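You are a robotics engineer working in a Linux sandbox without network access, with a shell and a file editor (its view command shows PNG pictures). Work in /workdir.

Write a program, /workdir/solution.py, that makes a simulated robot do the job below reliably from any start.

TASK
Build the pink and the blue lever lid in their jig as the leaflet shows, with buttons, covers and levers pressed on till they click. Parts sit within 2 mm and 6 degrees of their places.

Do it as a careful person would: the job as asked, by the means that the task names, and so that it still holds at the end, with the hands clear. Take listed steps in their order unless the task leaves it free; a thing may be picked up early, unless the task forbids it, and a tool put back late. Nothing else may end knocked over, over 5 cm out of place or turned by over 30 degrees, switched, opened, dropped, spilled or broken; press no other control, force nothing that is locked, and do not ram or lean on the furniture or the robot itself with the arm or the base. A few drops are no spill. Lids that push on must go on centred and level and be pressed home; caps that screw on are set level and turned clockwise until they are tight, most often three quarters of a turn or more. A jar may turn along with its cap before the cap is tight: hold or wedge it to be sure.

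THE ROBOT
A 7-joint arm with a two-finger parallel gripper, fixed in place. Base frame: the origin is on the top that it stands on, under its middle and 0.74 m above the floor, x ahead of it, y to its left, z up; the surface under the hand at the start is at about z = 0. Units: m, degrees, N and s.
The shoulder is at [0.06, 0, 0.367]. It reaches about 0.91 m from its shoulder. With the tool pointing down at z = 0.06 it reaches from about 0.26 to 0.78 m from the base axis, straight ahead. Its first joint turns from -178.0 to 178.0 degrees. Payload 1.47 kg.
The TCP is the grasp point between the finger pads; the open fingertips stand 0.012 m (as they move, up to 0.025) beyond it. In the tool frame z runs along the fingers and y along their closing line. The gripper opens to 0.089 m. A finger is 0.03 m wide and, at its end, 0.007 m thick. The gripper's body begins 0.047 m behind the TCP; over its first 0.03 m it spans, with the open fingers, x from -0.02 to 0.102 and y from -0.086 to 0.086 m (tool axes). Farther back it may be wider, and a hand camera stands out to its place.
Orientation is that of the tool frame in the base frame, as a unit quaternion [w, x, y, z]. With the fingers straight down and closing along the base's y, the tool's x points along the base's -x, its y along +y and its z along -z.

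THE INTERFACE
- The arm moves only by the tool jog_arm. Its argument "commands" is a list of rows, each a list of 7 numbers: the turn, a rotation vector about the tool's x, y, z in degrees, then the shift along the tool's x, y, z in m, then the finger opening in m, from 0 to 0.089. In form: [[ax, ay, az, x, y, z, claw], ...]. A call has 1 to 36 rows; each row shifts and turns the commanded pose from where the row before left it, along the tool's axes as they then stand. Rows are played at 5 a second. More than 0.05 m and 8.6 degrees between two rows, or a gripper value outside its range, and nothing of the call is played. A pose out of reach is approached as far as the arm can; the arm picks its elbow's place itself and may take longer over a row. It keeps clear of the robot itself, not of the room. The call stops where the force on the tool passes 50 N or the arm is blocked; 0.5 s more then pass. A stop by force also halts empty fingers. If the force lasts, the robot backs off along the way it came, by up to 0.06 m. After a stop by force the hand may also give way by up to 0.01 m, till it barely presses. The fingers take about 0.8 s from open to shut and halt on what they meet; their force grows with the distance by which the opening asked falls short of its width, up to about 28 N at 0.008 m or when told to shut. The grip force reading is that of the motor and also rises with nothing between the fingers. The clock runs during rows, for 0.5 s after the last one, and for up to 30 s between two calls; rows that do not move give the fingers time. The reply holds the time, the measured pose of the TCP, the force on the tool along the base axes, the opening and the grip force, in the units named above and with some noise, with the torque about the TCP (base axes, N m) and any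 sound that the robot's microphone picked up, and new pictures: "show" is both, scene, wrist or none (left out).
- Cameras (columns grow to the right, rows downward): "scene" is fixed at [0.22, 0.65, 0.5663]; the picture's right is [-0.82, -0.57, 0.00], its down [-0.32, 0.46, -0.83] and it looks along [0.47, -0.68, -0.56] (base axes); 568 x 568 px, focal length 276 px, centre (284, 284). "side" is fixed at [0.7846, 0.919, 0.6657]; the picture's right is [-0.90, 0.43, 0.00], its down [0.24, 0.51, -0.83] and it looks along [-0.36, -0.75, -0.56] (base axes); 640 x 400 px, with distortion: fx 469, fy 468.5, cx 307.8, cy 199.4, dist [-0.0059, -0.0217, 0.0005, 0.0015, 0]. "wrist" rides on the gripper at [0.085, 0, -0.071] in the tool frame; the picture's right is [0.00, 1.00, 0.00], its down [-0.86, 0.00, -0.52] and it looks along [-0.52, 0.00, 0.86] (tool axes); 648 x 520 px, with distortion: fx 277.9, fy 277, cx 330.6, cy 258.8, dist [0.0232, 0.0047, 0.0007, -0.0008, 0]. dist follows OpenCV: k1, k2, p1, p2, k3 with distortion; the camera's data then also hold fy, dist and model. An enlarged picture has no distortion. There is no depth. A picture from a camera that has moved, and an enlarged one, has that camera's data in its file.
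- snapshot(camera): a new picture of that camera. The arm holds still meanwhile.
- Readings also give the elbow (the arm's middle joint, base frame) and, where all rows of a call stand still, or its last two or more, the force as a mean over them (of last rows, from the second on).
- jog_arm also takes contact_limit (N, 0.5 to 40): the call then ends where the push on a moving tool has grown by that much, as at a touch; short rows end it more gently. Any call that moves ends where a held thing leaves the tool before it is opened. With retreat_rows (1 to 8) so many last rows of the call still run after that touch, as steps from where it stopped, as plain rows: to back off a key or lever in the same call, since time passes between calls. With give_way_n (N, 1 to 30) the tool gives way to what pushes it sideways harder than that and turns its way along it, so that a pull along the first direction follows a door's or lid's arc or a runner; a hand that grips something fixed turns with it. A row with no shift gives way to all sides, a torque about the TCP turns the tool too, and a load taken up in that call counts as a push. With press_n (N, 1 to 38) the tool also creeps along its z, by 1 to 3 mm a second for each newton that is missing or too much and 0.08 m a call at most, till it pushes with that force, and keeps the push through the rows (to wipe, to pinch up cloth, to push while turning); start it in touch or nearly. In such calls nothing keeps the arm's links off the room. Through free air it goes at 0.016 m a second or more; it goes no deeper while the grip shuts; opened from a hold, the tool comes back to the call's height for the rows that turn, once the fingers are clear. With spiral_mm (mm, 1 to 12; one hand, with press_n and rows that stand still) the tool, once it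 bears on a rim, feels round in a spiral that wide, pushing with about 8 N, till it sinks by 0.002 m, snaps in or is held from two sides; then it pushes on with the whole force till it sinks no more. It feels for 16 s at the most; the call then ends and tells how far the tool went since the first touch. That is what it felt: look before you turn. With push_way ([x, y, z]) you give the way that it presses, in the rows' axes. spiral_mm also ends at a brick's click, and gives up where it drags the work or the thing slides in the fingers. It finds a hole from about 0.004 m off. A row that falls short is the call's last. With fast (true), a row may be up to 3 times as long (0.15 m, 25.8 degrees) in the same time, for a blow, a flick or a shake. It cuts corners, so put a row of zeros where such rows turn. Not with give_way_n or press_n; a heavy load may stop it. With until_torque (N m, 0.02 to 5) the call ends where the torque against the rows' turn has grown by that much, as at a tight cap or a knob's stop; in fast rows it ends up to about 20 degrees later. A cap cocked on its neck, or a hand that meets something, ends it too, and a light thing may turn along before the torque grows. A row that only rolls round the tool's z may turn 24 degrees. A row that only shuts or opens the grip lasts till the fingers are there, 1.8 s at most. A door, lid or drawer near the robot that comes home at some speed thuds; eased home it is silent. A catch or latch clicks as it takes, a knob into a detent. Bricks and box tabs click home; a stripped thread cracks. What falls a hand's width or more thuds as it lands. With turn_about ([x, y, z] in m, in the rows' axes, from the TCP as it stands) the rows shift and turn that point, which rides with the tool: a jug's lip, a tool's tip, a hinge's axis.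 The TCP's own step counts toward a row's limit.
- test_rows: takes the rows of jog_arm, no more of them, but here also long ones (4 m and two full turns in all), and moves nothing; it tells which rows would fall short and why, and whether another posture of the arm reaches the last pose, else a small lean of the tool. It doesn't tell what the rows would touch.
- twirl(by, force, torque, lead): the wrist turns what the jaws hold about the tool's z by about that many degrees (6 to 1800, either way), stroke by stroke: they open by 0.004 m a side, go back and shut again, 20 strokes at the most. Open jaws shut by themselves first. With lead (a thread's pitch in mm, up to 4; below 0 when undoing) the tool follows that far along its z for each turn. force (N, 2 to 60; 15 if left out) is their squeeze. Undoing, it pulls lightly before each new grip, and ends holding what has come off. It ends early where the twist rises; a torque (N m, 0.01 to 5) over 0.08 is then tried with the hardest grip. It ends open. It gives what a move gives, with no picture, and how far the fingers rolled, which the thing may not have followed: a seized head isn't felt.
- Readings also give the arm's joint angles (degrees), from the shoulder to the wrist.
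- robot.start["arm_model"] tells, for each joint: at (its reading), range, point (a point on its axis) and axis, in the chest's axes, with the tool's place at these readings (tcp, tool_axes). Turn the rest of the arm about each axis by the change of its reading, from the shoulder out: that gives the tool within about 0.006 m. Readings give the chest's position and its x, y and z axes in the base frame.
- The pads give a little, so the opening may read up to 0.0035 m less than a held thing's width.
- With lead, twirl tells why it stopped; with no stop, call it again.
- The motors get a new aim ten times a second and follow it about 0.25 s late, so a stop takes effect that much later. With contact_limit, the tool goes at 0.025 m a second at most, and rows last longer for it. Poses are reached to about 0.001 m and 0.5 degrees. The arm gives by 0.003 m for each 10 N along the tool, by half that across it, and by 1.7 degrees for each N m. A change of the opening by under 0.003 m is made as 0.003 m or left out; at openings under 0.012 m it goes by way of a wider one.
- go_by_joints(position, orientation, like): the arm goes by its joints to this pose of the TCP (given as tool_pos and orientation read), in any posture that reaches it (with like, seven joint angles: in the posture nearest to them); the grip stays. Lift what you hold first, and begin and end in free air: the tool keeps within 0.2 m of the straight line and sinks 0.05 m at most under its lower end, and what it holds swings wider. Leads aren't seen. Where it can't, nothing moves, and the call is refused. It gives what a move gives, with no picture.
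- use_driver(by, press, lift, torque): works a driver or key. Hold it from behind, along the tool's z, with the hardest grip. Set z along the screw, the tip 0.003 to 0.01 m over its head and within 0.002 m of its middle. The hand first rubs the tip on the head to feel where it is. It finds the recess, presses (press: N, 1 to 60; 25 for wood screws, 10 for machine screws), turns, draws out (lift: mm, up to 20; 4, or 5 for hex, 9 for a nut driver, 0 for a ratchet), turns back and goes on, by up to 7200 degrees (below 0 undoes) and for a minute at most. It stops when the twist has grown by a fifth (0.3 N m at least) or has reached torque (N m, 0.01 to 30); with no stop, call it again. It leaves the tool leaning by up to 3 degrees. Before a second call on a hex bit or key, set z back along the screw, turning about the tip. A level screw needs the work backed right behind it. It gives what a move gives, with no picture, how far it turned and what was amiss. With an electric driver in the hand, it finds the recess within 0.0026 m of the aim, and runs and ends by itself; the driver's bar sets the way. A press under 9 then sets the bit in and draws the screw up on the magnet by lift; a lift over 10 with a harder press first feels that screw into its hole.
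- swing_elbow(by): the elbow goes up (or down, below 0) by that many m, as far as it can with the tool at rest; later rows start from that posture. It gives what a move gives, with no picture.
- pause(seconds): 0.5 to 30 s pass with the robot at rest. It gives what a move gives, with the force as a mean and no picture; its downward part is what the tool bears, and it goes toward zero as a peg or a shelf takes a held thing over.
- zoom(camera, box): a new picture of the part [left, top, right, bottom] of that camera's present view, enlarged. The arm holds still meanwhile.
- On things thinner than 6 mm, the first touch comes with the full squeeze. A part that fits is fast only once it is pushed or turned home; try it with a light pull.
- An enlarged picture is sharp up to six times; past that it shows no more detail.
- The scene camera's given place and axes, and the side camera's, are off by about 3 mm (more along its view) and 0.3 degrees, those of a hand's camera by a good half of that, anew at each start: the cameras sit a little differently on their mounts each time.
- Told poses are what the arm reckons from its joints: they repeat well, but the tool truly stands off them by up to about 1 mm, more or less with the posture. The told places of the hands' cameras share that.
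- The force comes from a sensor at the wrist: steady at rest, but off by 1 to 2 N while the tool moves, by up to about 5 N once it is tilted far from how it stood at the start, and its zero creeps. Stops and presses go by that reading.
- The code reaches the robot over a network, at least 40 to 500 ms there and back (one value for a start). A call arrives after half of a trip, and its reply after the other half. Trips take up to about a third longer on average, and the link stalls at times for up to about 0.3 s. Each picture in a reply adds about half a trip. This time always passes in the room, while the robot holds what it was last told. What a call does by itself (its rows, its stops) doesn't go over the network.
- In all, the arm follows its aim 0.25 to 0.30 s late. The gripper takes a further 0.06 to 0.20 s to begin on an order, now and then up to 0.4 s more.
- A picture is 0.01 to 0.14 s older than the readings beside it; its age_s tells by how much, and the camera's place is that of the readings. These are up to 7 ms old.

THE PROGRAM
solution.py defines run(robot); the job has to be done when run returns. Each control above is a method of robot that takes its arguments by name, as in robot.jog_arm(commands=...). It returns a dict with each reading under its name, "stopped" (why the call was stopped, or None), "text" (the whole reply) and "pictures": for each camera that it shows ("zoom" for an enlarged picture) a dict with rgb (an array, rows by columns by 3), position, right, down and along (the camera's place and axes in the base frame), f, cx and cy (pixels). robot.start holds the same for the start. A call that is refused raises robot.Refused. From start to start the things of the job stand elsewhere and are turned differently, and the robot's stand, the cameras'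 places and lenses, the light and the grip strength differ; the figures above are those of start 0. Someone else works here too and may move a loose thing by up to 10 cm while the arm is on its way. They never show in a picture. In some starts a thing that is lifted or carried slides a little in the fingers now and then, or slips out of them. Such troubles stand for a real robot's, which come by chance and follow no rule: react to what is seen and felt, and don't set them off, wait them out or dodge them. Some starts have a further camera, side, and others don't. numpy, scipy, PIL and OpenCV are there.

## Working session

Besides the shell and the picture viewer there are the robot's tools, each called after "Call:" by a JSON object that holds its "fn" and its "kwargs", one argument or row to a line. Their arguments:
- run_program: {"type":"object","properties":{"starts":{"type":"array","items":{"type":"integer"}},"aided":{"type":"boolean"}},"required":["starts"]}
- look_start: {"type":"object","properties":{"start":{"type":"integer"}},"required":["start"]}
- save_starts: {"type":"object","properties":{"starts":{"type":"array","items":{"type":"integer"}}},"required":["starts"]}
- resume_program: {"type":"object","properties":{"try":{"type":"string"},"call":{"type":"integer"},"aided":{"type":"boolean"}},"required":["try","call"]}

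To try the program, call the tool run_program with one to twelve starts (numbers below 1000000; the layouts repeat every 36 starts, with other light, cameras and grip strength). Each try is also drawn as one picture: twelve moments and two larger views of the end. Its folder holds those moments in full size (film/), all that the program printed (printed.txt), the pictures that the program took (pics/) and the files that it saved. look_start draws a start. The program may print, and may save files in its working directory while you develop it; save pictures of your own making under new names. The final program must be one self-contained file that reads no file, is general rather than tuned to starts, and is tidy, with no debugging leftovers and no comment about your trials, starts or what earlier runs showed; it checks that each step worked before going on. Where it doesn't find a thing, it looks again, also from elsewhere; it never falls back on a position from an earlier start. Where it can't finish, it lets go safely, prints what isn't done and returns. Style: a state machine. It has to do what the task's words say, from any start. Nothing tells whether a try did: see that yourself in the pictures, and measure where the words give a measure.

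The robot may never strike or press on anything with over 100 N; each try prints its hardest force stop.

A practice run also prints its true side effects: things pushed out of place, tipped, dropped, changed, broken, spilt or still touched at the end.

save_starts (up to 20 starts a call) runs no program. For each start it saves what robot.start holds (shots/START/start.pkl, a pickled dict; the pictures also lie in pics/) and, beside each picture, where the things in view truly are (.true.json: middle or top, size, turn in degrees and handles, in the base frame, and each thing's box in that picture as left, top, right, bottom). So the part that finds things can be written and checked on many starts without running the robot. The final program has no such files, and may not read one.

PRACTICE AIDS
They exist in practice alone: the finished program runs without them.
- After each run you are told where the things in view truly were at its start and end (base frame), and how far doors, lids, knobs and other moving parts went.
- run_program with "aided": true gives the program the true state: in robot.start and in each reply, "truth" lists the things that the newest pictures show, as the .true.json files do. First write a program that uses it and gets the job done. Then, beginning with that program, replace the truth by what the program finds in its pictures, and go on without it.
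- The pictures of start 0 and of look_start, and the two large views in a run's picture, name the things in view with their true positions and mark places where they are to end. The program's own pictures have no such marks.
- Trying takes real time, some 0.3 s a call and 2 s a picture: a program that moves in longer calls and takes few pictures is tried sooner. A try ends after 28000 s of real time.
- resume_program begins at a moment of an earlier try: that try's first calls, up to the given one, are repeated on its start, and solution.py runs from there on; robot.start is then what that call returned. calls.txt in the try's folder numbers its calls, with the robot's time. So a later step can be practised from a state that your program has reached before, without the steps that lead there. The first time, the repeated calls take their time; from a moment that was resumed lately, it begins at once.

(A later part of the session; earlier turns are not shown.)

```bash
cd /workdir/dev; cat src/i_job.py
```

```text
# --------------------------------------------------------------------- job

# The heights are those of the part's origin over the bench: where it sits in the end, where it is looked at in the
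# hand, where it is still free, the most that counts as in, and the lowest that the hand takes it. The part is lined up
# with its base, and tried with one shift after another. A part that clicks is pressed at a point of its top.
Stage = namedtuple("Stage", "part base seat hover free inside lowest force shifts pressed_at")
ROUND_ABOUT = [0 * X, 0 * X, *1.2 * compass(np.arange(0, 720, 144))]
SIDE_TO_SIDE = [(x, y, 0) for y in (0, 0, 0.6, -0.6, 1.1, -1.1) for x in (-1.1, -0.4)]
STAGES = (Stage("valve", "jig", 12, 42, 30, 15.5, 9, 6, ROUND_ABOUT, None),
          Stage("seal", "valve", 16.3, 72, 62, 22, 14, 10, ROUND_ABOUT, None),
          Stage("stopper", "jig", 20, 72, 62, 23, 17, 6, ROUND_ABOUT, None),
          Stage("spring", "stopper", 33.3, 72, 64, 45, 39, 4, ROUND_ABOUT[:2], None),
          Stage("button", "stopper", 50, 72, 62, 54, 47, 5, ROUND_ABOUT, (0, 0, 11)),
          Stage("cover", "stopper", 38.5, 72, 52, 42, 36, 6, ROUND_ABOUT, (0, 0, 26.8)),
          Stage("lever", "cover", 61.2, 84, 74, 63.8, 59, 2, SIDE_TO_SIDE, (27, 0, 3.6)))
HOOK = np.array([31, 0, -3])
NESTS = {"pink": 55, "blue": -55}
LEVER_SHIFT = -20.1


class Job:
    """The state machine. Each state does its share and gives the next state, or raises a Trouble."""
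    PATIENCE = 7

    def __init__(self, robot):
        self.robot = robot
        self.arm, self.room = Arm(robot), Room()
        self.pilot, self.eye = Pilot(self.arm, self.room), Eye(robot, self.arm)
        self.planner = Planner(self.pilot)
        self.pictures = list(robot.start["pictures"].values())
        self.steps = list(product(STAGES, NESTS))
        self.built = {colour: {} for colour in NESTS}
        self.scout = self.jig = self.part = self.hold = self.last_place = None
        self.is_needed = self.direct = False
        self.troubles = self.attempts = self.set_downs = self.presses = self.clicks_before = 0
        self.shunned = []

    def run(self, state):
        while state:
            note('STATE', state.__name__, *((self.stage.part, self.colour) if self.steps else ()), '%.0f s' % (_tm.time() - _T0), 'call', self.robot.n)  #dbg
            snap(self, state)  #dbg
            try:
                state = state()
            except Exception as trouble:
                print(f"{self.step_name}: {trouble}")
                note('TROUBLE', trouble, '' if isinstance(trouble, Trouble) else __import__('traceback').format_exc())  #dbg
                self.troubles += 1
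                state = self.recover if self.troubles < self.PATIENCE else self.give_up

    # What the present step is about

    @property
    def stage(self):
        return self.steps[0][0]

    @property
    def colour(self):
        return self.steps[0][1]

    @property
    def step_name(self):
        if self.last_place is None:
            return "first look"
        return f"{self.stage.part} of the {self.colour} lid" if self.steps else "last look"

    @property
    def base(self):
        return self.built[self.colour].get(self.stage.base, self.jig)

    def nest(self, colour):
        """The nest's x is the way of the cover's pointer, away from the labels."""
        return self.jig.pose @ frame(X * NESTS[colour], Z * -90)

    def skew(self, pose, colour):
        """By how much a cover or lever is turned in its nest."""
        return wrapped(heading_of(pose[:3, 0]) - heading_of(self.nest(colour)[:3, 0]))

    def seat(self):
        """Where the part belongs."""
        nest = self.nest(self.colour)
        place = place_of(nest if self.base is self.jig else self.base.pose) * (1, 1, 0) + Z * self.stage.seat
        if self.stage.part == "lever":
            return frame(place, Z * heading_of(self.base.pose[:3, 0])) @ frame(X * LEVER_SHIFT)
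        return frame(place, Z * heading_of(nest[:3, 0]))

    def lookalikes(self):
        """The loose things of the kind and colour that the present step needs."""
        parts = self.room.named(self.stage.part)
        return [part for part in parts if part.colour == self.colour or part.colour not in NESTS]

    def candidates(self):
        """The well seen parts that would do for the present step. The pink lid has the darker lever."""
        parts = [part for part in self.lookalikes() if part.weight > SURE]
        if self.stage.part == "lever":
            wanted = 2 if self.colour == "pink" else 1
            parts = sorted(parts, key=lambda lever: -lever.weight)[:wanted]
            return [min(parts, key=lambda lever: np.mean(lever.tints))] if len(parts) == wanted else []
        return sorted(parts, key=lambda part: norm(part.middle - self.jig.middle))

    def glimpsed(self):
        """The likeliest of the badly seen things that might do for the present step, or None."""
        parts = [part for part in self.lookalikes() if part.weight <= SURE]
        return max(parts, key=lambda part: part.weight, default=None)

    def neighbour(self):
        """Another well seen part right beside the place where the needed one last was, or None."""
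        reach = KINDS[self.stage.part].shape.radius
        near = [thing for thing in self.room.loose if thing.name in GRIPS and thing.weight > SURE
                and norm(thing.middle - self.last_place) < thing.shape.radius + reach]
        return next((thing for thing in near if thing not in self.lookalikes()), None)

    def goal(self):
        """The part's pose at the end of the hand's way; from there it drops to its seat."""
        return raised(self.seat(), max(0, self.stage.lowest - self.stage.seat))

    def is_holding(self):
        return self.pilot.load is not None and self.arm.gap > 1

    def holds_well(self):
        return self.is_holding() and -2 < self.hold.grip.width - self.arm.gap < self.hold.grip.give

    def check_grip(self):
        if not self.holds_well():
            raise Trouble("it slipped out of the fingers")

    # Getting to know the room

    def find_bench(self):
        """Finds the leaflet, which stands at the back of the bench."""
        found = find_leaflet([View(picture) for picture in self.pictures])
        note('leaflet', show(found.pose), found.support)  #dbg
        if found.support < 0.3 - 0.03 * self.troubles:
            raise Trouble("the leaflet is nowhere to be seen")
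        leaflet = Thing("leaflet", LEAFLET, found.pose, 8)
        self.room.fixed += [leaflet, Thing("walls", WALLS, found.pose, 10)]
        self.scout = Scout(self.pilot, self.eye, leaflet)
        return self.find_jig

    def look_about(self):
        """Turns the hand on the spot and takes new pictures."""
        self.pilot.cross(np.r_[self.arm.joints[:6], (0, 70, -70)[self.troubles % 3]])
        self.pictures = [self.robot.snapshot(camera=name)["pictures"][name] for name in self.robot.start["pictures"]]
        return self.find_bench

    def look_down(self, jig, spin):
        """A view of the jig from above with this spin of the hand, or None."""
        azimuth = heading_of(jig.middle - PIVOT)
        over = frame(jig.middle + 170 * Z) @ hand_turn(azimuth + spin - 90, 0) @ frame(-20 * X)
        poses = [frame(out * compass(azimuth)) @ over for out in (0, 25, 50, -25)]
        if any(is_roomy(pose) and self.pilot.try_travel(pose, OPEN) for pose in poses):
            return self.eye.look(np.vstack([jig.corners + 8 * CUBE[:, None], jig.corners[None] + 30 * Z]))
        return None

    def views_of(self, jig):
        """Views of the jig from several sides."""
        side = np.sign(spin_of(self.arm.aim)) or 1
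        views = [view for spin in (110, 0, -110) if (view := self.look_down(jig, side * spin))]
        if len(views) < 2:
            raise Trouble("there is no place to look at the jig from")
        return views

    def find_jig(self):
        """Finds the jig, and from looks at it from several sides also how the camera sits on the hand."""
        self.room.loose = []
        if not self.scout.search(lambda: self.room.named("jig"), self.scout.spots.mean(0)):
            raise Trouble("the jig is nowhere to be seen")
        jig = max(self.room.loose, key=lambda thing: thing.weight)
        views = self.views_of(jig)
        pose = max((jig.pose, jig.pose @ frame(10 * Y, 180 * Z)), key=lambda pose: label_contrast(pose, views))
        mounts = [view.pose for view in views]
        found = fit(JIG, pose, views, (4, 4, 0, 0, 0, 2), mount_spread=(2, 2, 3, 0.25, 0.25, 0.25))
        note('jig', show(found.pose), found.support, label_contrast(found.pose, views), show(inverse(mounts[0]) @ views[0].pose))  #dbg
        if found.support < 0.3 or label_contrast(found.pose, views) < 0.1:
            raise Trouble("that is not the jig")
        self.eye.mount = self.eye.mount @ inverse(mounts[0]) @ views[0].pose
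        self.jig = Thing("jig", JIG, found.pose, 0.8)
        self.room.fixed.append(self.jig)
        self.room.loose, self.scout.kinds = [], list(KINDS.values())
        return self.survey

    def survey(self):
        self.scout.search()
        self.last_place = self.jig.middle
        return self.choose

    # Taking a part

    def choose(self):
        """Picks the part for this step, or else what is in its way or what it may be leaning on."""
        if self.troubles >= 2 and self.plan(self.neighbour()):
            return self.approach
        if not (self.candidates() or self.glimpsed()):
            self.scout.search(self.candidates, self.last_place)
        parts = self.candidates()
        if not parts:
            self.part = self.glimpsed()
            if self.part:
                return self.inspect
            self.troubles += 1
            raise Trouble("it is nowhere to be seen")
        if any(self.plan(part) for part in parts):
            return self.approach
        self.part = next((part for part in parts if not part.examined), None)
        if self.part:
            return self.inspect
        if any(self.plan(self.planner.blocker(part)) for part in parts):
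            return self.approach
        self.last_place, self.shunned = parts[0].middle, []
        self.room.loose.remove(parts[0])
        raise Trouble("the hand cannot get at it")

    def plan(self, part):
        """Chooses a hold on the part, and tells whether there is one."""
        if part is None:
            return False
        self.part = part
        self.is_needed = part in self.candidates()
        if self.is_needed:
            self.last_place = part.middle
        goal = self.goal() if self.is_needed else None
        self.hold, self.direct = self.planner.plan(part, goal, self.shunned, self.set_downs > 0)
        if self.hold:  #dbg
            note('plan', self.part.name, show(self.part.pose), polar(self.hold.pose), 'open', self.hold.opening, 'cost %.1f' % self.hold.cost, self.direct)  #dbg
        return self.hold is not None

    def inspect(self):
        """Takes a closer look at a part that was badly seen or seems to be out of the hand's reach."""
        self.last_place = self.part.middle
        self.scout.visit(self.part)
        if self.scout.examine(self.part) is None:
            raise Trouble("it is not where it seemed to be")
        return self.choose

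    def approach(self):
        """Hovers over the part and looks at it, and again if what it sees calls for another hold."""
        for _ in range(4):
            hover = backed(self.hold.pose, HOVER)
            if not (self.pilot.try_travel(hover, self.hold.opening) and agree(self.arm.pose, hover, 5, 5)):
                raise Trouble("there is no free way to it")
            part = self.scout.examine(self.part)
            if part is None:
                raise Trouble("it is no longer where it was")
            if not self.plan(part):
                return self.choose
            if agree(self.arm.aim, backed(self.hold.pose, HOVER), 14, 16):
                break
        return self.grasp

    def grasp(self):
        arm, hold, part = self.arm, self.hold, self.part
        self.pilot.travel(backed(hold.pose, HOVER), hold.opening)
        touched = arm.feel(hold.pose, 5, 6)
        short = norm(place_of(arm.pose - hold.pose))
        if touched and self.shunned and 1.5 < short < 6:  # early once more: the bench is higher than the arm reckons
            hold = hold._replace(pose=raised(hold.pose, short + 1.5))
            arm.go(hold.pose)
        elif short > (1.5 if touched else 3):
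            self.shunned.append(hold.pose @ turned(Z, 180))
            arm.go(backed(arm.aim, HOVER))
            raise Trouble("the fingers met something on their way down")
        arm.grip(0)
        held = inverse(arm.pose) @ hold.pose @ hold.held
        self.pilot.load = replace(part, pose=frame(Y * (hold.held - held)[1, 3]) @ held, examined=False, perched=False)
        note('grasped', arm.gap, show(inverse(hold.pose) @ arm.pose))  #dbg
        if not self.holds_well():
            self.pilot.load = None
            arm.grip(hold.opening)
            arm.go(backed(arm.aim, HOVER))
            raise Trouble("the fingers did not close on it")
        self.room.loose.remove(part)
        self.attempts = 0
        if not arm.go(backed(hold.pose, HOVER)):
            raise Trouble(f"a move ended early ({arm.stopped})")
        self.check_grip()
        return self.carry if self.direct else self.set_down

    def set_down(self):
        """Stands the held part on a free spot of the bench, from where it can be taken in a better way."""
        arm, load, width = self.arm, self.pilot.load, self.hold.grip.width
        spots = self.scout.safe_spots
        if self.is_needed:
            pose = self.planner.resting(load, width, spots, self.goal())
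            self.last_place = place_of(pose)
        else:
            pose = self.planner.resting(load, width, spots[norm(spots - self.last_place, axis=1) > 120], None)
        self.pilot.travel(backed(pose, 40))
        arm.feel(backed(pose, -2), 3, 6)
        if not self.is_holding():
            raise Trouble("it slipped out of the fingers")
        arm.grip(max(width, arm.gap) + 12)
        load.pose, self.pilot.load = arm.pose @ load.pose, None
        self.room.loose.append(load)
        arm.go(backed(arm.aim, HOVER))
        if arm.aim[2, 0] < -0.3:  # the camera is too low for a good look
            self.scout.visit(load)
        self.scout.examine(load)
        self.set_downs += 1
        if self.set_downs > 6:
            raise Trouble("it cannot be taken in a way that leads to its seat")
        return self.choose

    # Building it in

    def carry(self):
        """Brings the part over its seat; the lever to one side of it, where it does not hide the cover."""
        load = self.pilot.load
        seat = self.planner.placing(load.name, load.pose, self.goal())
        if seat is None:
            return self.set_down
        hover = raised(seat @ inverse(load.pose), self.stage.hover - seat[2, 3])
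        inward = -np.sign(NESTS[self.colour]) * self.jig.pose[:3, 0]
        poses = [frame(inward * aside) @ hover for aside in ((44, -44, 0) if load.name == "lever" else (0,))]
        if not any(is_roomy(pose) and self.pilot.try_travel(pose) for pose in poses):
            self.pilot.travel(hover)
        return self.line_up

    def line_up(self):
        """Measures the held part and its base in one picture."""
        arm, load, base = self.arm, self.pilot.load, self.base
        held = replace(load, pose=arm.pose @ load.pose)
        nest = place_of(self.seat()) * (1, 1, 0) + 33 * compass(np.arange(0, 360, 30))
        around = (held.corners + 4 * CUBE[:, None]).reshape(-1, 3)
        under = base.corners if base.name == "cover" else np.vstack([nest + 20 * Z, nest + Z * self.stage.seat])
        view = self.eye.look(np.vstack([around, under]))
        self.check_grip()
        found = fit_held(held, view, arm.pose, self.hold.grip.centre)
        note('held', (moved(inverse(arm.pose) @ found.pose, self.hold.grip.centre) - moved(load.pose, self.hold.grip.centre)).round(1), turn_of(inverse(arm.pose) @ found.pose @ inverse(load.pose)), '%.2f' % found.support)  #dbg
        if found.support < 0.17:
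            raise Trouble("it has shifted in the fingers")
        held.pose, load.pose = found.pose, inverse(arm.pose) @ found.pose
        if load.name == "cover" and pointed(held, view) is not held.pose:
            load.pose = load.pose @ turned(Z, 180)
            raise Trouble("it is held back to front")
        turn = 2.5 * (base.name == "cover")
        seen = fit(base.shape, base.pose, [view], (0.8, 0.8, 0, 0, 0, turn), [held, *self.room.screens(base)])
        note('base', base.name, (place_of(seen.pose) - place_of(base.pose)).round(1), turn_of(inverse(base.pose) @ seen.pose), '%.2f' % seen.support)  #dbg
        if seen.support > 0.25:
            base.pose = seen.pose
        return self.insert

    def insert(self):
        """Lowers the part by feel. Where it stalls on a rim, it is lined up anew and tried a little to the side."""
        arm, stage, load = self.arm, self.stage, self.pilot.load
        seat = self.seat() @ frame(stage.shifts[self.attempts])
        if KINDS[load.name].is_round:
            held = arm.pose @ load.pose
            seat = frame(place_of(seat), swing(held[:3, 2], Z)) @ frame(turn=turn_of(held))
        lead, tip = (HOOK, frame(HOOK, 8 * Y) @ frame(-HOOK)) if load.name == "lever" else (0 * Z, SAME)
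        start = raised(seat @ tip @ inverse(load.pose), stage.free - stage.seat)
        self.clicks_before = arm.clicks
        if not arm.go(start):
            raise Trouble(f"a move ended early ({arm.stopped})")
        arm.centre(start, 0.4, moved(load.pose, lead))
        if load.name == "lever":
            self.hook_in(load.pose @ inverse(tip) @ inverse(load.pose))
        else:
            self.push_in()
        note('insert', self.attempts, 'height %.1f' % self.height(), 'off', show(inverse(self.seat()) @ arm.pose @ load.pose))  #dbg
        self.check_grip()
        if self.height() < stage.inside:
            return self.straighten if load.name == "lever" else self.release
        arm.go(raised(arm.aim, stage.hover - self.height()))
        self.attempts += 1
        if self.attempts == len(stage.shifts):
            raise Trouble("it does not go in")
        return self.carry

    def height(self, point=(0, 0, 0)):
        """How high this point of the held part is."""
        return moved(self.arm.pose @ self.pilot.load.pose, point)[2]

    def lower(self, height, point=(0, 0, 0)):
        self.arm.feel(raised(self.arm.aim, height - self.height(point)), self.stage.force)

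    def push_in(self):
        stage = self.stage
        self.lower(stage.lowest)
        if self.height() > stage.inside and stage.part != "spring":
            note('rub at %.1f' % self.height())  #dbg
            self.arm.rub(2, 1.2)
            self.lower(stage.lowest)

    def hook_in(self, levelling):
        """Dips the tipped lever's hook into the slot. Laid level from there, the lever turns the slot into line."""
        hooked = self.stage.seat + HOOK[2] + 1
        self.lower(hooked, HOOK)
        note('hook at %.1f' % (self.height(HOOK) - hooked), (moved(inverse(self.seat()) @ self.arm.pose @ self.pilot.load.pose, HOOK) - HOOK).round(1))  #dbg
        if self.height(HOOK) < hooked + 3.5:
            self.arm.feel(self.arm.aim @ levelling, 6, 2)
            self.lower(self.stage.lowest)

    def straighten(self):
        """Turns a cover that has come askew back into line, by the lever that lies in its slot."""
        arm, cover = self.arm, self.base
        axis, turn = place_of(cover.pose), self.skew(cover.pose, self.colour)
        if abs(turn) > 1.5:
            arm.feel(frame(axis, -turn * Z) @ frame(-axis) @ arm.aim, 10, 2)
            cover.pose = frame(axis, Z * heading_of((arm.pose @ self.pilot.load.pose)[:3, 0]))
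            note('straightened', turn, self.skew(cover.pose, self.colour), arm.stopped, arm.force)  #dbg
        return self.release

    def release(self):
        self.arm.grip(self.hold.grip.width + 7)
        self.pilot.load = None
        self.arm.go(raised(self.arm.aim, 50))
        return self.verify

    def verify(self):
        """Sees whether the part sits in its place."""
        stage, seat, kind = self.stage, self.seat(), KINDS[self.stage.part]
        self.part = Thing(kind.name, kind.shape, seat, 0.8)
        self.last_place = self.part.middle
        view = self.eye.look(self.part.corners + 12 * CUBE[:, None])
        spread = (1, 1, 0.5, 0.5, 4 if kind.name == "lever" else 0.5, 0 if kind.is_round else 2)
        found = fit(kind.shape, seat, [view], spread, self.room.screens(), axes=seat)
        note('seated', show(inverse(seat) @ found.pose), '%.2f %d' % found[1:])  #dbg
        if found.support < 0.15:
            raise Trouble("it is not in its place")
        self.part.pose = frame(place_of(found.pose) * (1, 1, 0) + Z * stage.seat, Z * heading_of(found.pose[:3, 0]))
        self.built[self.colour][kind.name] = self.part
        self.room.fixed.append(self.part)
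        return self.press if stage.pressed_at and self.arm.clicks == self.clicks_before else self.next_step

    def press(self):
        """Presses with the shut fingers, harder and harder, till the part clicks; each time a little elsewhere."""
        arm, part = self.arm, self.part
        touch = self.planner.pressing(part, self.stage.pressed_at + 1.5 * ROUND_ABOUT[1 + self.presses % 6])
        self.pilot.travel(raised(touch, 20), 0)
        arm.centre(touch, 0.8)
        idle = arm.force
        arm.feel(raised(arm.aim, -26), 3)
        most = min(35 + 4 * self.presses, 45)
        self.presses += 1
        for _ in range(18):
            push = arm.force - idle
            step = frame((0.12 * push[0], 0.12 * push[1], -1.3))  # giving way to the side keeps the push straight
            if arm.clicks > self.clicks_before or push[2] > most or not arm.play([step @ arm.aim]):
                break
        note('pressed', arm.clicks - self.clicks_before, 'force %.1f' % (arm.force[2] - idle[2]), show(inverse(touch) @ arm.pose)[:3])  #dbg
        arm.go(raised(touch, 35))
        if arm.clicks == self.clicks_before:
            raise Trouble("it did not click")
        return self.next_step

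    def next_step(self):
        self.steps.pop(0)
        self.troubles = self.set_downs = self.presses = 0
        self.shunned = []
        return self.choose if self.steps else self.finish

    # Ending, and getting out of trouble

    def finish(self):
        """Draws the hand clear and looks whether covers and levers still are as they belong."""
        self.pilot.travel(raised(self.arm.aim, 60), OPEN)
        spin = np.clip(spin_of(self.arm.aim), -110, 110)
        views = [view for turn in (spin, spin - 70 * (np.sign(spin) or 1)) if (view := self.look_down(self.jig, turn))]
        amiss = []
        for colour, name in product(NESTS, ("cover", "lever")):
            part = self.built[colour][name]
            found = fit(part.shape, part.pose, views, (1, 1, 0, 0, 0, 2), self.room.screens(part))
            note('last', colour, name, show(inverse(self.nest(colour)) @ found.pose), '%.2f' % found.support)  #dbg
            if found.support < 0.15 or abs(self.skew(found.pose, colour)) > 6:
                amiss.append(f"{name} of the {colour} lid")
        print("Not seen in its place: " + ", ".join(amiss) if amiss else "Both lids are built.")

    def recover(self):
        """Finds out how things stand and goes on from there."""
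        arm = self.arm
        arm.rest()
        if self.jig is None:
            return self.find_jig if self.scout else self.look_about
        if self.last_place is None:
            return self.survey
        if not self.steps:
            return self.finish
        if self.stage.part in self.built[self.colour]:
            return self.press
        if self.is_holding():
            return self.set_down
        slipped, self.pilot.load = self.pilot.load, None
        if slipped:
            self.last_place = place_of(arm.pose)
        elif self.hold:
            self.shunned.append(self.hold.pose)
        by_jig = JIG.distance(moved(inverse(self.jig.pose), self.last_place * (1, 1, 0))) < (70 if slipped else 30)
        if slipped and by_jig or self.troubles >= 2 and (by_jig or not self.candidates()):
            return self.search_jig
        return self.choose

    def search_jig(self):
        """Looks whether the part has fallen onto the jig, or even into its seat."""
        views, kind = self.views_of(self.jig), KINDS[self.stage.part]
        known = [self.jig, *(part for lid in self.built.values() for part in lid.values()),
                 *(thing for thing in self.room.loose if thing.weight > SURE and thing is not self.part)]
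        colour = self.colour if self.colour in kind.colours else kind.colours[0]
        part = find_perched(kind, colour, views, self.jig, known)
        if part is None:
            return self.choose
        upright = kind.name == "spring" or tilt_of(part.pose) < 10
        if upright and kind.is_round and norm(part.middle - moved(self.seat(), kind.shape.middle)) < 4:
            self.clicks_before = self.arm.clicks
            return self.verify
        part.tints = [tint_of(view, part) for view in views]
        self.room.loose = [part, *(thing for thing in self.room.loose if not thing.overlaps(part))]
        return self.choose

    def give_up(self):
        """Puts down what the hand holds, draws the hand clear and tells what is left."""
        try:
            if self.is_holding():
                self.set_down()
            self.pilot.travel(raised(self.arm.aim, 60))
        except Exception as trouble:
            print(f"Letting go: {trouble}")
        print("Not done:", ", ".join(f"{stage.part} of the {colour} lid" for stage, colour in self.steps))


def run(robot):
    job = Job(robot)
    job.run(job.find_bench)
```

```bash
cd /workdir/dev; cat src/e_finding.py
```

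```text
# ----------------------------------------------------------------- finding

def find_leaflet(views):
    """Tries every place and heading for a sheet that is brighter than what lies round it."""
    up = unit(np.array([0, -149, 266]))
    corners = [Y * 95 + X * x + up * s for x, s in ((-210, 0), (210, 0), (210, 305), (-210, 305))]
    border = strokes(zip(corners, np.roll(corners, -1, 0)), 50)
    outward = 16 * np.cross(border[:, 3:], np.cross(X, up))
    grid = np.array(list(product(range(-300, 900, 20), range(-800, 800, 20), [0])))
    places = grid[abs(norm(grid - PIVOT, axis=1) - 580) < 280]
    headings = np.arange(0, 360, 5)
    scores = np.zeros((len(headings), len(places)))
    for view in views:
        bright = cv2.blur(cv2.morphologyEx(view.rgb.min(-1), cv2.MORPH_CLOSE, np.ones((3, 3))), (3, 3)) / np.float32(80)
        for row, heading in zip(scores, headings):
            facing = (view.eye - places) @ compass(heading + 90) > 0
            probes = places[facing, None] + moved(turned(Z, heading), border[:, :3] + [outward, -outward])[:, None]
            if facing.any():
                outer, inner = (cv2.remap(bright, view.project(side).astype(np.float32), None, cv2.INTER_LINEAR,
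                                          borderValue=np.nan) for side in probes)
                row[facing] += np.nan_to_num(np.clip(inner - outer, -1, 1)).mean(1)
    row, column = np.unravel_index(scores.argmax(), scores.shape)
    away = (PIVOT - places[column]) @ compass(headings[row] + 90) < 0
    pose = frame(places[column], Z * (headings[row] + 180 * away))
    return fit(LEAFLET, pose, views, (12, 12, 0, 0, 0, 3))


def lying(shape, turn, heading, place):
    """The pose in which the shape, turned so, lies on the bench with its middle over the place."""
    pose = turned(Z, heading) @ frame(turn=turn)
    return frame([*(place - moved(pose, shape.middle))[:2], -moved(pose, shape.corners)[:, 2].min()]) @ pose


def end_for_end(shape, pose):
    return pose @ frame(2 * shape.middle * Z, 180 * X)


Match = namedtuple("Match", "pose area share shown")


class Patch:
    """The part of a view round one spot that is not bench top, at about a pixel to the millimetre."""

    def __init__(self, view, spot, clear, size):
        self.view, self.bench = view, clear
        rows, columns = np.nonzero(spot)
        self.place = view.on_level(np.array([columns.mean(), rows.mean()]), 8)
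        self.zoom = min(1, 1.3 / view.scale(self.place), 200 / size / view.scale(self.place))
        self.unit = self.zoom * view.scale(self.place)
        rim = size * view.scale(self.place)
        self.corner = np.array([columns.min(), rows.min()]) - rim
        self.size = np.int32((np.array([np.ptp(columns), np.ptp(rows)]) + 2 * rim) * self.zoom)
        self.clear, self.spot = self.cut(clear), self.cut(spot)
        self.covered = self.cut(view.covered) * self.clear

    def cut(self, picture):
        shift = np.c_[np.eye(2), -self.corner] * self.zoom
        return cv2.warpAffine(cv2.blur(np.float32(picture), (round(1 / self.zoom),) * 2), shift, tuple(self.size))

    def evidence(self, colour):
        """Above zero where a pixel speaks for a thing of this colour, below where it speaks against one."""
        return self.covered * (1.2 * self.cut(self.view.colours[colour]) + 0.8) - self.clear

    def match(self, shape, pose, evidence, slide=True):
        """The pose slid to where its silhouette gathers most evidence."""
        outlines = [(outline - self.corner) * self.zoom for outline in self.view.outlines(shape, pose)]
        low, high = np.floor(np.vstack(outlines).min(0)), np.ceil(np.vstack(outlines).max(0))
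        if (high - low >= self.size - 1).any():
            return Match(pose, 0, 0, 0)
        mask = np.float32(painted([outline - low for outline in outlines], np.int32(high - low + 1)))
        sums = cv2.matchTemplate(evidence, mask, cv2.TM_CCORR)
        if slide:
            sums *= cv2.matchTemplate(self.spot, mask, cv2.TM_CCORR) > 0.3 * min(mask.sum(), self.spot.sum())
            x, y = cv2.minMaxLoc(sums)[3]
            middle = moved(pose, shape.middle)
            pixel = self.view.project(middle) + ((x, y) - low) / self.zoom
            pose = frame(self.view.on_level(pixel, middle[2]) - middle) @ pose
        else:
            x, y = np.int32(low.clip(0, np.array(sums.shape[::-1]) - 1))
        shown = (self.clear[y:y + mask.shape[0], x:x + mask.shape[1]] * mask).sum() / mask.sum()
        return Match(pose, sums[y, x] / self.unit ** 2, sums[y, x] / mask.sum() / max(shown, 0.5), shown)

    def guesses(self, kind):
        """For each way in which a kind can lie: its colour, the evidence for it and its matches, the best first."""
        colour = max(kind.colours, key=lambda name: (self.evidence(name) * self.spot).sum())
        evidence = self.evidence(colour)
        if (evidence.clip(0) * self.spot).sum() < 0.12 * (kind.shape.radius * self.unit) ** 2:
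            return
        groups = []
        for turn in kind.lies:
            level = max(np.abs(turn)) in (0, 180)
            count = 1 if kind.is_round and level else 12 if kind.shape.radius < 12 else 36 if kind.name != "jig" else 72
            groups.append([self.match(kind.shape, lying(kind.shape, turn, heading, self.place), evidence)
                           for heading in np.arange(count) * 360 / count])
        for matches in [sum(groups, [])] if kind.name == "spring" else groups:
            yield colour, evidence, sorted(matches, key=lambda match: -match.area)

    def refined(self, kind, match, evidence, screens):
        """A match's pose fitted to the picture's details, and the match for that pose."""
        if kind.name == "spring":
            fits = coil_fits(self.view, moved(match.pose, SPRING.middle), self.bench)
            return max(fits, key=lambda found: found.support), match
        level = kind.is_round and abs(match.pose[2, 2]) > 0.99
        turn, loose = 0 if level else 8 if kind.shape.radius < 100 else 3, kind.name == "lever"
        found = fit(kind.shape, match.pose, [self.view], (1.5, 1.5, 5 * loose, 2 * loose, 6 * loose, turn), screens,
                    axes=turned(Z, heading_of(match.pose[:3, 0])))
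        return found, self.match(kind.shape, found.pose, evidence, slide=False)


def support_of(shape, pose, view, screens, blur, zone=None):
    """The share of the shape's visible edges, or of those in a zone, that the picture shows to within the blur."""
    points, normals = sight_lines(view, shape, pose, screens)
    if zone:
        inside = zone.distance(moved(inverse(pose), points)) < 0
        points, normals = points[inside], normals[inside]
    if len(points) < 5:
        return 0
    scale = view.scale(points)
    offsets, weights = view.edges_near(view.project(points), normals, 3 * blur * np.median(scale))
    return (weights * np.exp(-0.5 * (offsets / scale[:, None] / blur) ** 2)).max(1).mean()


def pointed(cover, view):
    """A cover's pose, or that pose turned by half: whichever has pointer and open end where the view shows them."""
    poses = cover.pose, cover.pose @ turned(Z, 180)
    return max(poses, key=lambda pose: support_of(COVER, pose, view, (), 0.8, SLOT_ENDS))


def coil_fits(view, place, bench):
    """A fit for each way in which a spring can stand or lie near the place, with its likeness as the support."""
    scale = view.scale(place)
    zoom = min(1.5, 4 / scale)
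    corner, fine = view.project(place) - 17 * scale, scale * zoom
    half = int(12.5 * fine)
    wire = np.float32(view.contrasts[..., 0] + 0.3 * view.contrasts[..., 1].clip(0)) * bench
    wire = cv2.GaussianBlur(wire, (0, 0), 0.4 / zoom)
    wire = cv2.warpAffine(wire, np.c_[np.eye(2), -corner] * zoom, (int(34 * fine),) * 2)
    fits = []
    for (tilt, heading), roll in product([(0, 0), *product([90], range(0, 180, 5))], range(0, 360, 30)):
        pose = lying(SPRING, Y * tilt, heading, place) @ turned(Z, roll)
        middle = moved(pose, SPRING.middle)
        pixels = (view.project(moved(pose, COIL)) - view.project(middle)) * zoom + half
        drawn = cv2.polylines(np.zeros((2 * half, 2 * half), np.uint8), [np.int32(8 * pixels)], False, 255,
                              max(1, round(0.9 * fine)), cv2.LINE_AA, 3)
        drawn = cv2.GaussianBlur(np.float32(drawn), (0, 0), 0.2 * fine + 0.3)
        _, likeness, _, offset = cv2.minMaxLoc(cv2.matchTemplate(wire, drawn, cv2.TM_CCOEFF_NORMED))
        shift = view.on_level(corner + np.add(offset, half) / zoom, middle[2]) - middle
        fits.append(Fit(frame(shift) @ pose, likeness - 0.48 - 0.03 * (tilt > 0), 0))
    return fits


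def explain(patch, kinds, screens):
    """The thing that accounts best for the patch, or None."""
    view, ranked = patch.view, [(0, None)]
    guesses = [(kind, *guess) for kind in kinds for guess in patch.guesses(kind)]
    most = max([1, *(matches[0].area for *_, matches in guesses if matches[0].share > 0.3)])
    for kind, colour, evidence, matches in guesses:
        least, share = max(0.75 * most, 0.8 * matches[0].area, 1), 0.22 if kind.name == "spring" else 0.35
        matches = [match for match in matches if match.area > least and match.share > share - 0.05]
        matches.sort(key=lambda match: -support_of(kind.shape, match.pose, view, screens, 1.2))
        for match in matches[:1 if kind.is_round else 3]:
            found, match = patch.refined(kind, match, evidence, screens)
            if match.share > share and found.support > (0.3 if kind.name == "lever" else 0.15):
                weight = min(view.scale(patch.place), 4) * match.shown ** 3
                merit = match.area / most + found.support + 0.12 * (tilt_of(found.pose) < 40)
                ranked.append((merit, Thing(kind.name, kind.shape, found.pose, colour=colour, weight=weight)))
                ranked[-1][1].info = (round(match.area), round(float(match.share), 2), round(float(match.shown), 2), round(float(found.support), 2))  #dbg
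    top, best = max(ranked, key=lambda pair: pair[0])
    for merit, thing in ranked[1:]:
        if thing.name == best.name and abs(tilt_of(thing.pose) - tilt_of(best.pose)) > 45 and merit > top - 0.3:
            best.rivals.append(thing.pose)
    return best


def bench_pixels(view, screens, bench):
    """The pixels that look at the bench top past the screens, and not too flatly."""
    places = view.on_level(np.stack(np.meshgrid(*map(np.arange, view.size)), -1), 0)
    on_bench = BENCH.distance(moved(inverse(bench), places)) < 0
    steep = norm(places - view.eye, axis=-1) < 3 * view.eye[2]
    hidden = cv2.dilate(np.uint8(view.silhouette([*view.screens, *screens], 1.5)), disc(1.5 * view.bench_scale))
    return on_bench & steep & (hidden == 0)


def sightings(view, kinds, screens, clear):
    """The things of these kinds that lie in the clear pixels, and the places of doubtful spots."""
    scale = view.bench_scale
    left = cv2.morphologyEx(np.uint8((view.covered > 0.5) & clear), cv2.MORPH_CLOSE, disc(scale))
    radii = [kind.shape.radius for kind in kinds]
    things, doubts = [], []
    while True:
        left = cv2.morphologyEx(left, cv2.MORPH_OPEN, disc(1.3 * scale))
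        count, labels, stats, _ = cv2.connectedComponentsWithStats(left)
        if count < 2 or stats[1:, 4].max() < (0.8 * min(radii) * scale) ** 2:
            return things, doubts
        spot = labels == 1 + stats[1:, 4].argmax()
        patch = Patch(view, spot, clear, 1.5 * max(radii))
        thing = explain(patch, kinds, [*screens, *things])
        taken = view.silhouette([thing], 1) if thing else spot
        if not (taken & spot).any():
            thing, taken = None, spot
        if thing and view.frames(thing.corners).mean() > 0.9:
            things.append(thing)
        else:
            doubts.append(thing.middle if thing else patch.place)
        clear = clear & ~taken
        left[taken] = 0


def fit_held(part, view, hand, pivot):
    """Where a held part is: as it was taken, or else slid down between the fingers."""
    axes, turn = turned(Z, heading_of(hand[:3, 1]) - 90), 0.7 * (not KINDS[part.name].is_round)
    sag = 1 if np.ptp(part.shape.corners[:, 1]) > 40 else 0  # only a wide part's size tells its height well
    found = fit(part.shape, part.pose, [view], (0.4, 0.4, sag, 0.5, 2, turn), axes=axes, pivot=pivot)
    for drop in (3, 8, 13, 18):
        if found.support < 0.42:
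            lower = raised(part.pose, -drop)
            slid = fit(part.shape, lower, [view], (0.4, 0.4, 2.5, 0.5, 5, turn), axes=axes, pivot=pivot)
            found = slid if slid.support > found.support + 0.07 else found
    return found


def merit_of(found, chance=0.3):
    """How much more of a fit's edges was found than chance would give."""
    return (found.support - chance) * found.seen


def fit_lie(part, views, screens):
    """How a part lies: as it seemed to, like one of its rivals or end for end, whichever explains most edges."""
    poses = [part.pose, *part.rivals]
    poses += [end_for_end(part.shape, pose) for pose in poses if abs(tilt_of(pose) - 90) < 5]
    fits = [fit(part.shape, pose, views, (1.5, 1.5, 0, 0, 0, 8), screens) for pose in poses]
    note('  lies', *(f'{show(f.pose)} {f.support:.2f} {(f.support - 0.3) * f.seen:.0f};' for f in fits))  #dbg
    return max(fits, key=merit_of).pose


def fit_spring(spring, views, screens, bench):
    """How a spring stands or lies; in one view alone, the two can look much the same."""
    fits = [coil_fits(view, spring.middle, bench_pixels(view, screens, bench)) for view in views]
    note('  coil', *(f'{show(a.pose)} {a.support:.2f} {b.support:.2f};' for a, b in (max(list(zip(*fits))[k], key=lambda p: p[0].support + p[1].support) for k in (slice(12), slice(12, None)))))  #dbg
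    return max(zip(*fits), key=lambda pair: pair[0].support + pair[1].support)[0].pose


def fit_lever(lever, views, screens):
    """How a lever lies: on any of its faces, flat on the bench or else propped up on something."""
    heading, ray = heading_of(lever.pose[:3, 0]), views[0].eye - lever.middle
    ranked = []
    for turn, rise in product(KINDS["lever"].lies, (0, 6, 13)):
        height = moved(lying(LEVER, turn, 0, 0 * Z), LEVER.middle)[2] + rise
        pose = raised(lying(LEVER, turn, heading, lever.middle + ray / ray[2] * (height - lever.middle[2])), rise)
        spread = (3, 3, 3, 6, 8, 3) if rise else (3, 3, 0.4, 0.5, 0.5, 3)
        found = fit(LEVER, pose, views, spread, screens, axes=turned(Z, heading))
        sunk = max(0, -1.5 - moved(found.pose, LEVER.corners)[:, 2].min())
        ranked.append((found.support + 0.04 * (not rise) - 0.05 * sunk, found.pose))
    note('  stereo', *(f'{show(p)} {s:.2f};' for s, p in sorted(ranked, key=lambda pair: -pair[0])[:1]), np.round([100 * s for s, p in ranked]))  #dbg
    return max(ranked, key=lambda pair: pair[0])[1]


def stray_edges(view, jig, known, colour):
    """How clearly each pixel shows a sharp edge, beside this colour, that the known things do not account for."""
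    scale = view.scale(jig.middle)
    explained = np.uint8(view.silhouette([*view.screens, Thing("", LABELS_AND_SCREWS, jig.pose)], 1))
    for thing in known:
        points, normals = sight_lines(view, thing.shape, thing.pose, [other for other in known if other is not thing])
        along = normals @ [[0, 1], [-1, 0]] * 0.6 * thing.shape.step * scale
        dashes = view.project(points)[:, None] + np.stack([along, -along], 1)
        cv2.polylines(explained, np.int32(dashes), False, 1, round(3.5 * scale))
    sharp = cv2.morphologyEx(norm(np.dstack(view.slopes), axis=-1), cv2.MORPH_TOPHAT, disc(1.2 * scale))
    return np.clip(sharp - 0.7, 0, 1) * (1 - explained) * cv2.dilate(np.float32(view.colours[colour]), disc(scale))


def stray_places(kind, colour, views, jig, known):
    """The places over the jig where the views' stray edges gather: one for each height that is likely."""
    grid = moved(jig.pose, np.mgrid[-124:125:3, -68:79:3, 18:73:18].reshape(3, -1, 4).T)
    votes = 1
    for view in views:
        blur = (0.8 if kind.name in ("stopper", "cover") else 0.45) * kind.shape.radius * view.scale(jig.middle)
        edges = cv2.GaussianBlur(stray_edges(view, jig, known, colour), (0, 0), blur) + 0.01
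        votes *= cv2.remap(edges, np.float32(view.project(grid)), None, cv2.INTER_LINEAR) ** (1 / len(views))
    note('  votes', votes.max(), votes.max(1).round(3).tolist())  #dbg
    return [level[row.argmax()] for level, row in zip(grid, votes) if row.max() > max(0.06, 0.85 * votes.max())]


def find_perched(kind, colour, views, jig, known):
    """A part that lies on or against the jig in whatever way, or None."""
    shape, slack = kind.shape, 2 + kind.shape.radius / 8
    ways = [(Y * tilt, max(1, round(12 * np.sin(np.radians(tilt))))) for tilt in range(0, 181, 30)]
    if kind.name == "lever":
        ways = [(lie, 18) for lie in kind.lies]
    poses = [frame(place, Z * heading) @ frame(turn=turn) @ frame(-shape.edges[:, :3].mean(0))
             for place in stray_places(kind, colour, views, jig, known)
             for turn, count in ways for heading in np.arange(count) * 360 / count]
    if not poses:
        return None
    for spins in (range(0, 360, 30) if kind.name == "cover" else [0], [0]):
        fits = [fit(shape, pose, views, (slack, slack, 9, 12, 12, 12)) for pose in poses]
        fits.sort(key=lambda found: merit_of(found, 0.1))
        poses = [found.pose @ turned(Z, spin) for found in fits[-6:] for spin in spins]
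    best = max((fit(shape, pose, views, (2, 2, 3, 6, 6, 6), known) for pose in poses), key=merit_of)
    part = Thing(kind.name, shape, best.pose, colour=colour, weight=4, perched=True)
    note('  perched', show(inverse(jig.pose) @ best.pose), '%.0f %.2f %.0f' % (tilt_of(best.pose), *best[1:]))  #dbg
    is_new = all(norm(thing.middle - part.middle) > 6 for thing in known if thing.name == kind.name)
    return part if is_new and best.support > 0.38 and best.seen > 5 * shape.radius * len(views) else None


def label_contrast(jig, views):
    """By how much the label at the jig's +x is redder than the other one."""
    lines = [moved(jig, spaced((x - 23, 46, 12), (x + 23, 46, 12), 2)) for x in (55, -55)]
    pink, blue = (np.median([cv2.remap(view.tones[..., 0], np.float32([view.project(line)]), None, cv2.INTER_LINEAR)
                             for view in views]) for line in lines)
    return pink - blue


def tint_of(view, thing):
    """How bright and creamy a pale thing looks against the bench."""
    _, bright, blue = np.median(view.contrasts[view.silhouette([thing])], 0)
    return bright - 10 * blue
```

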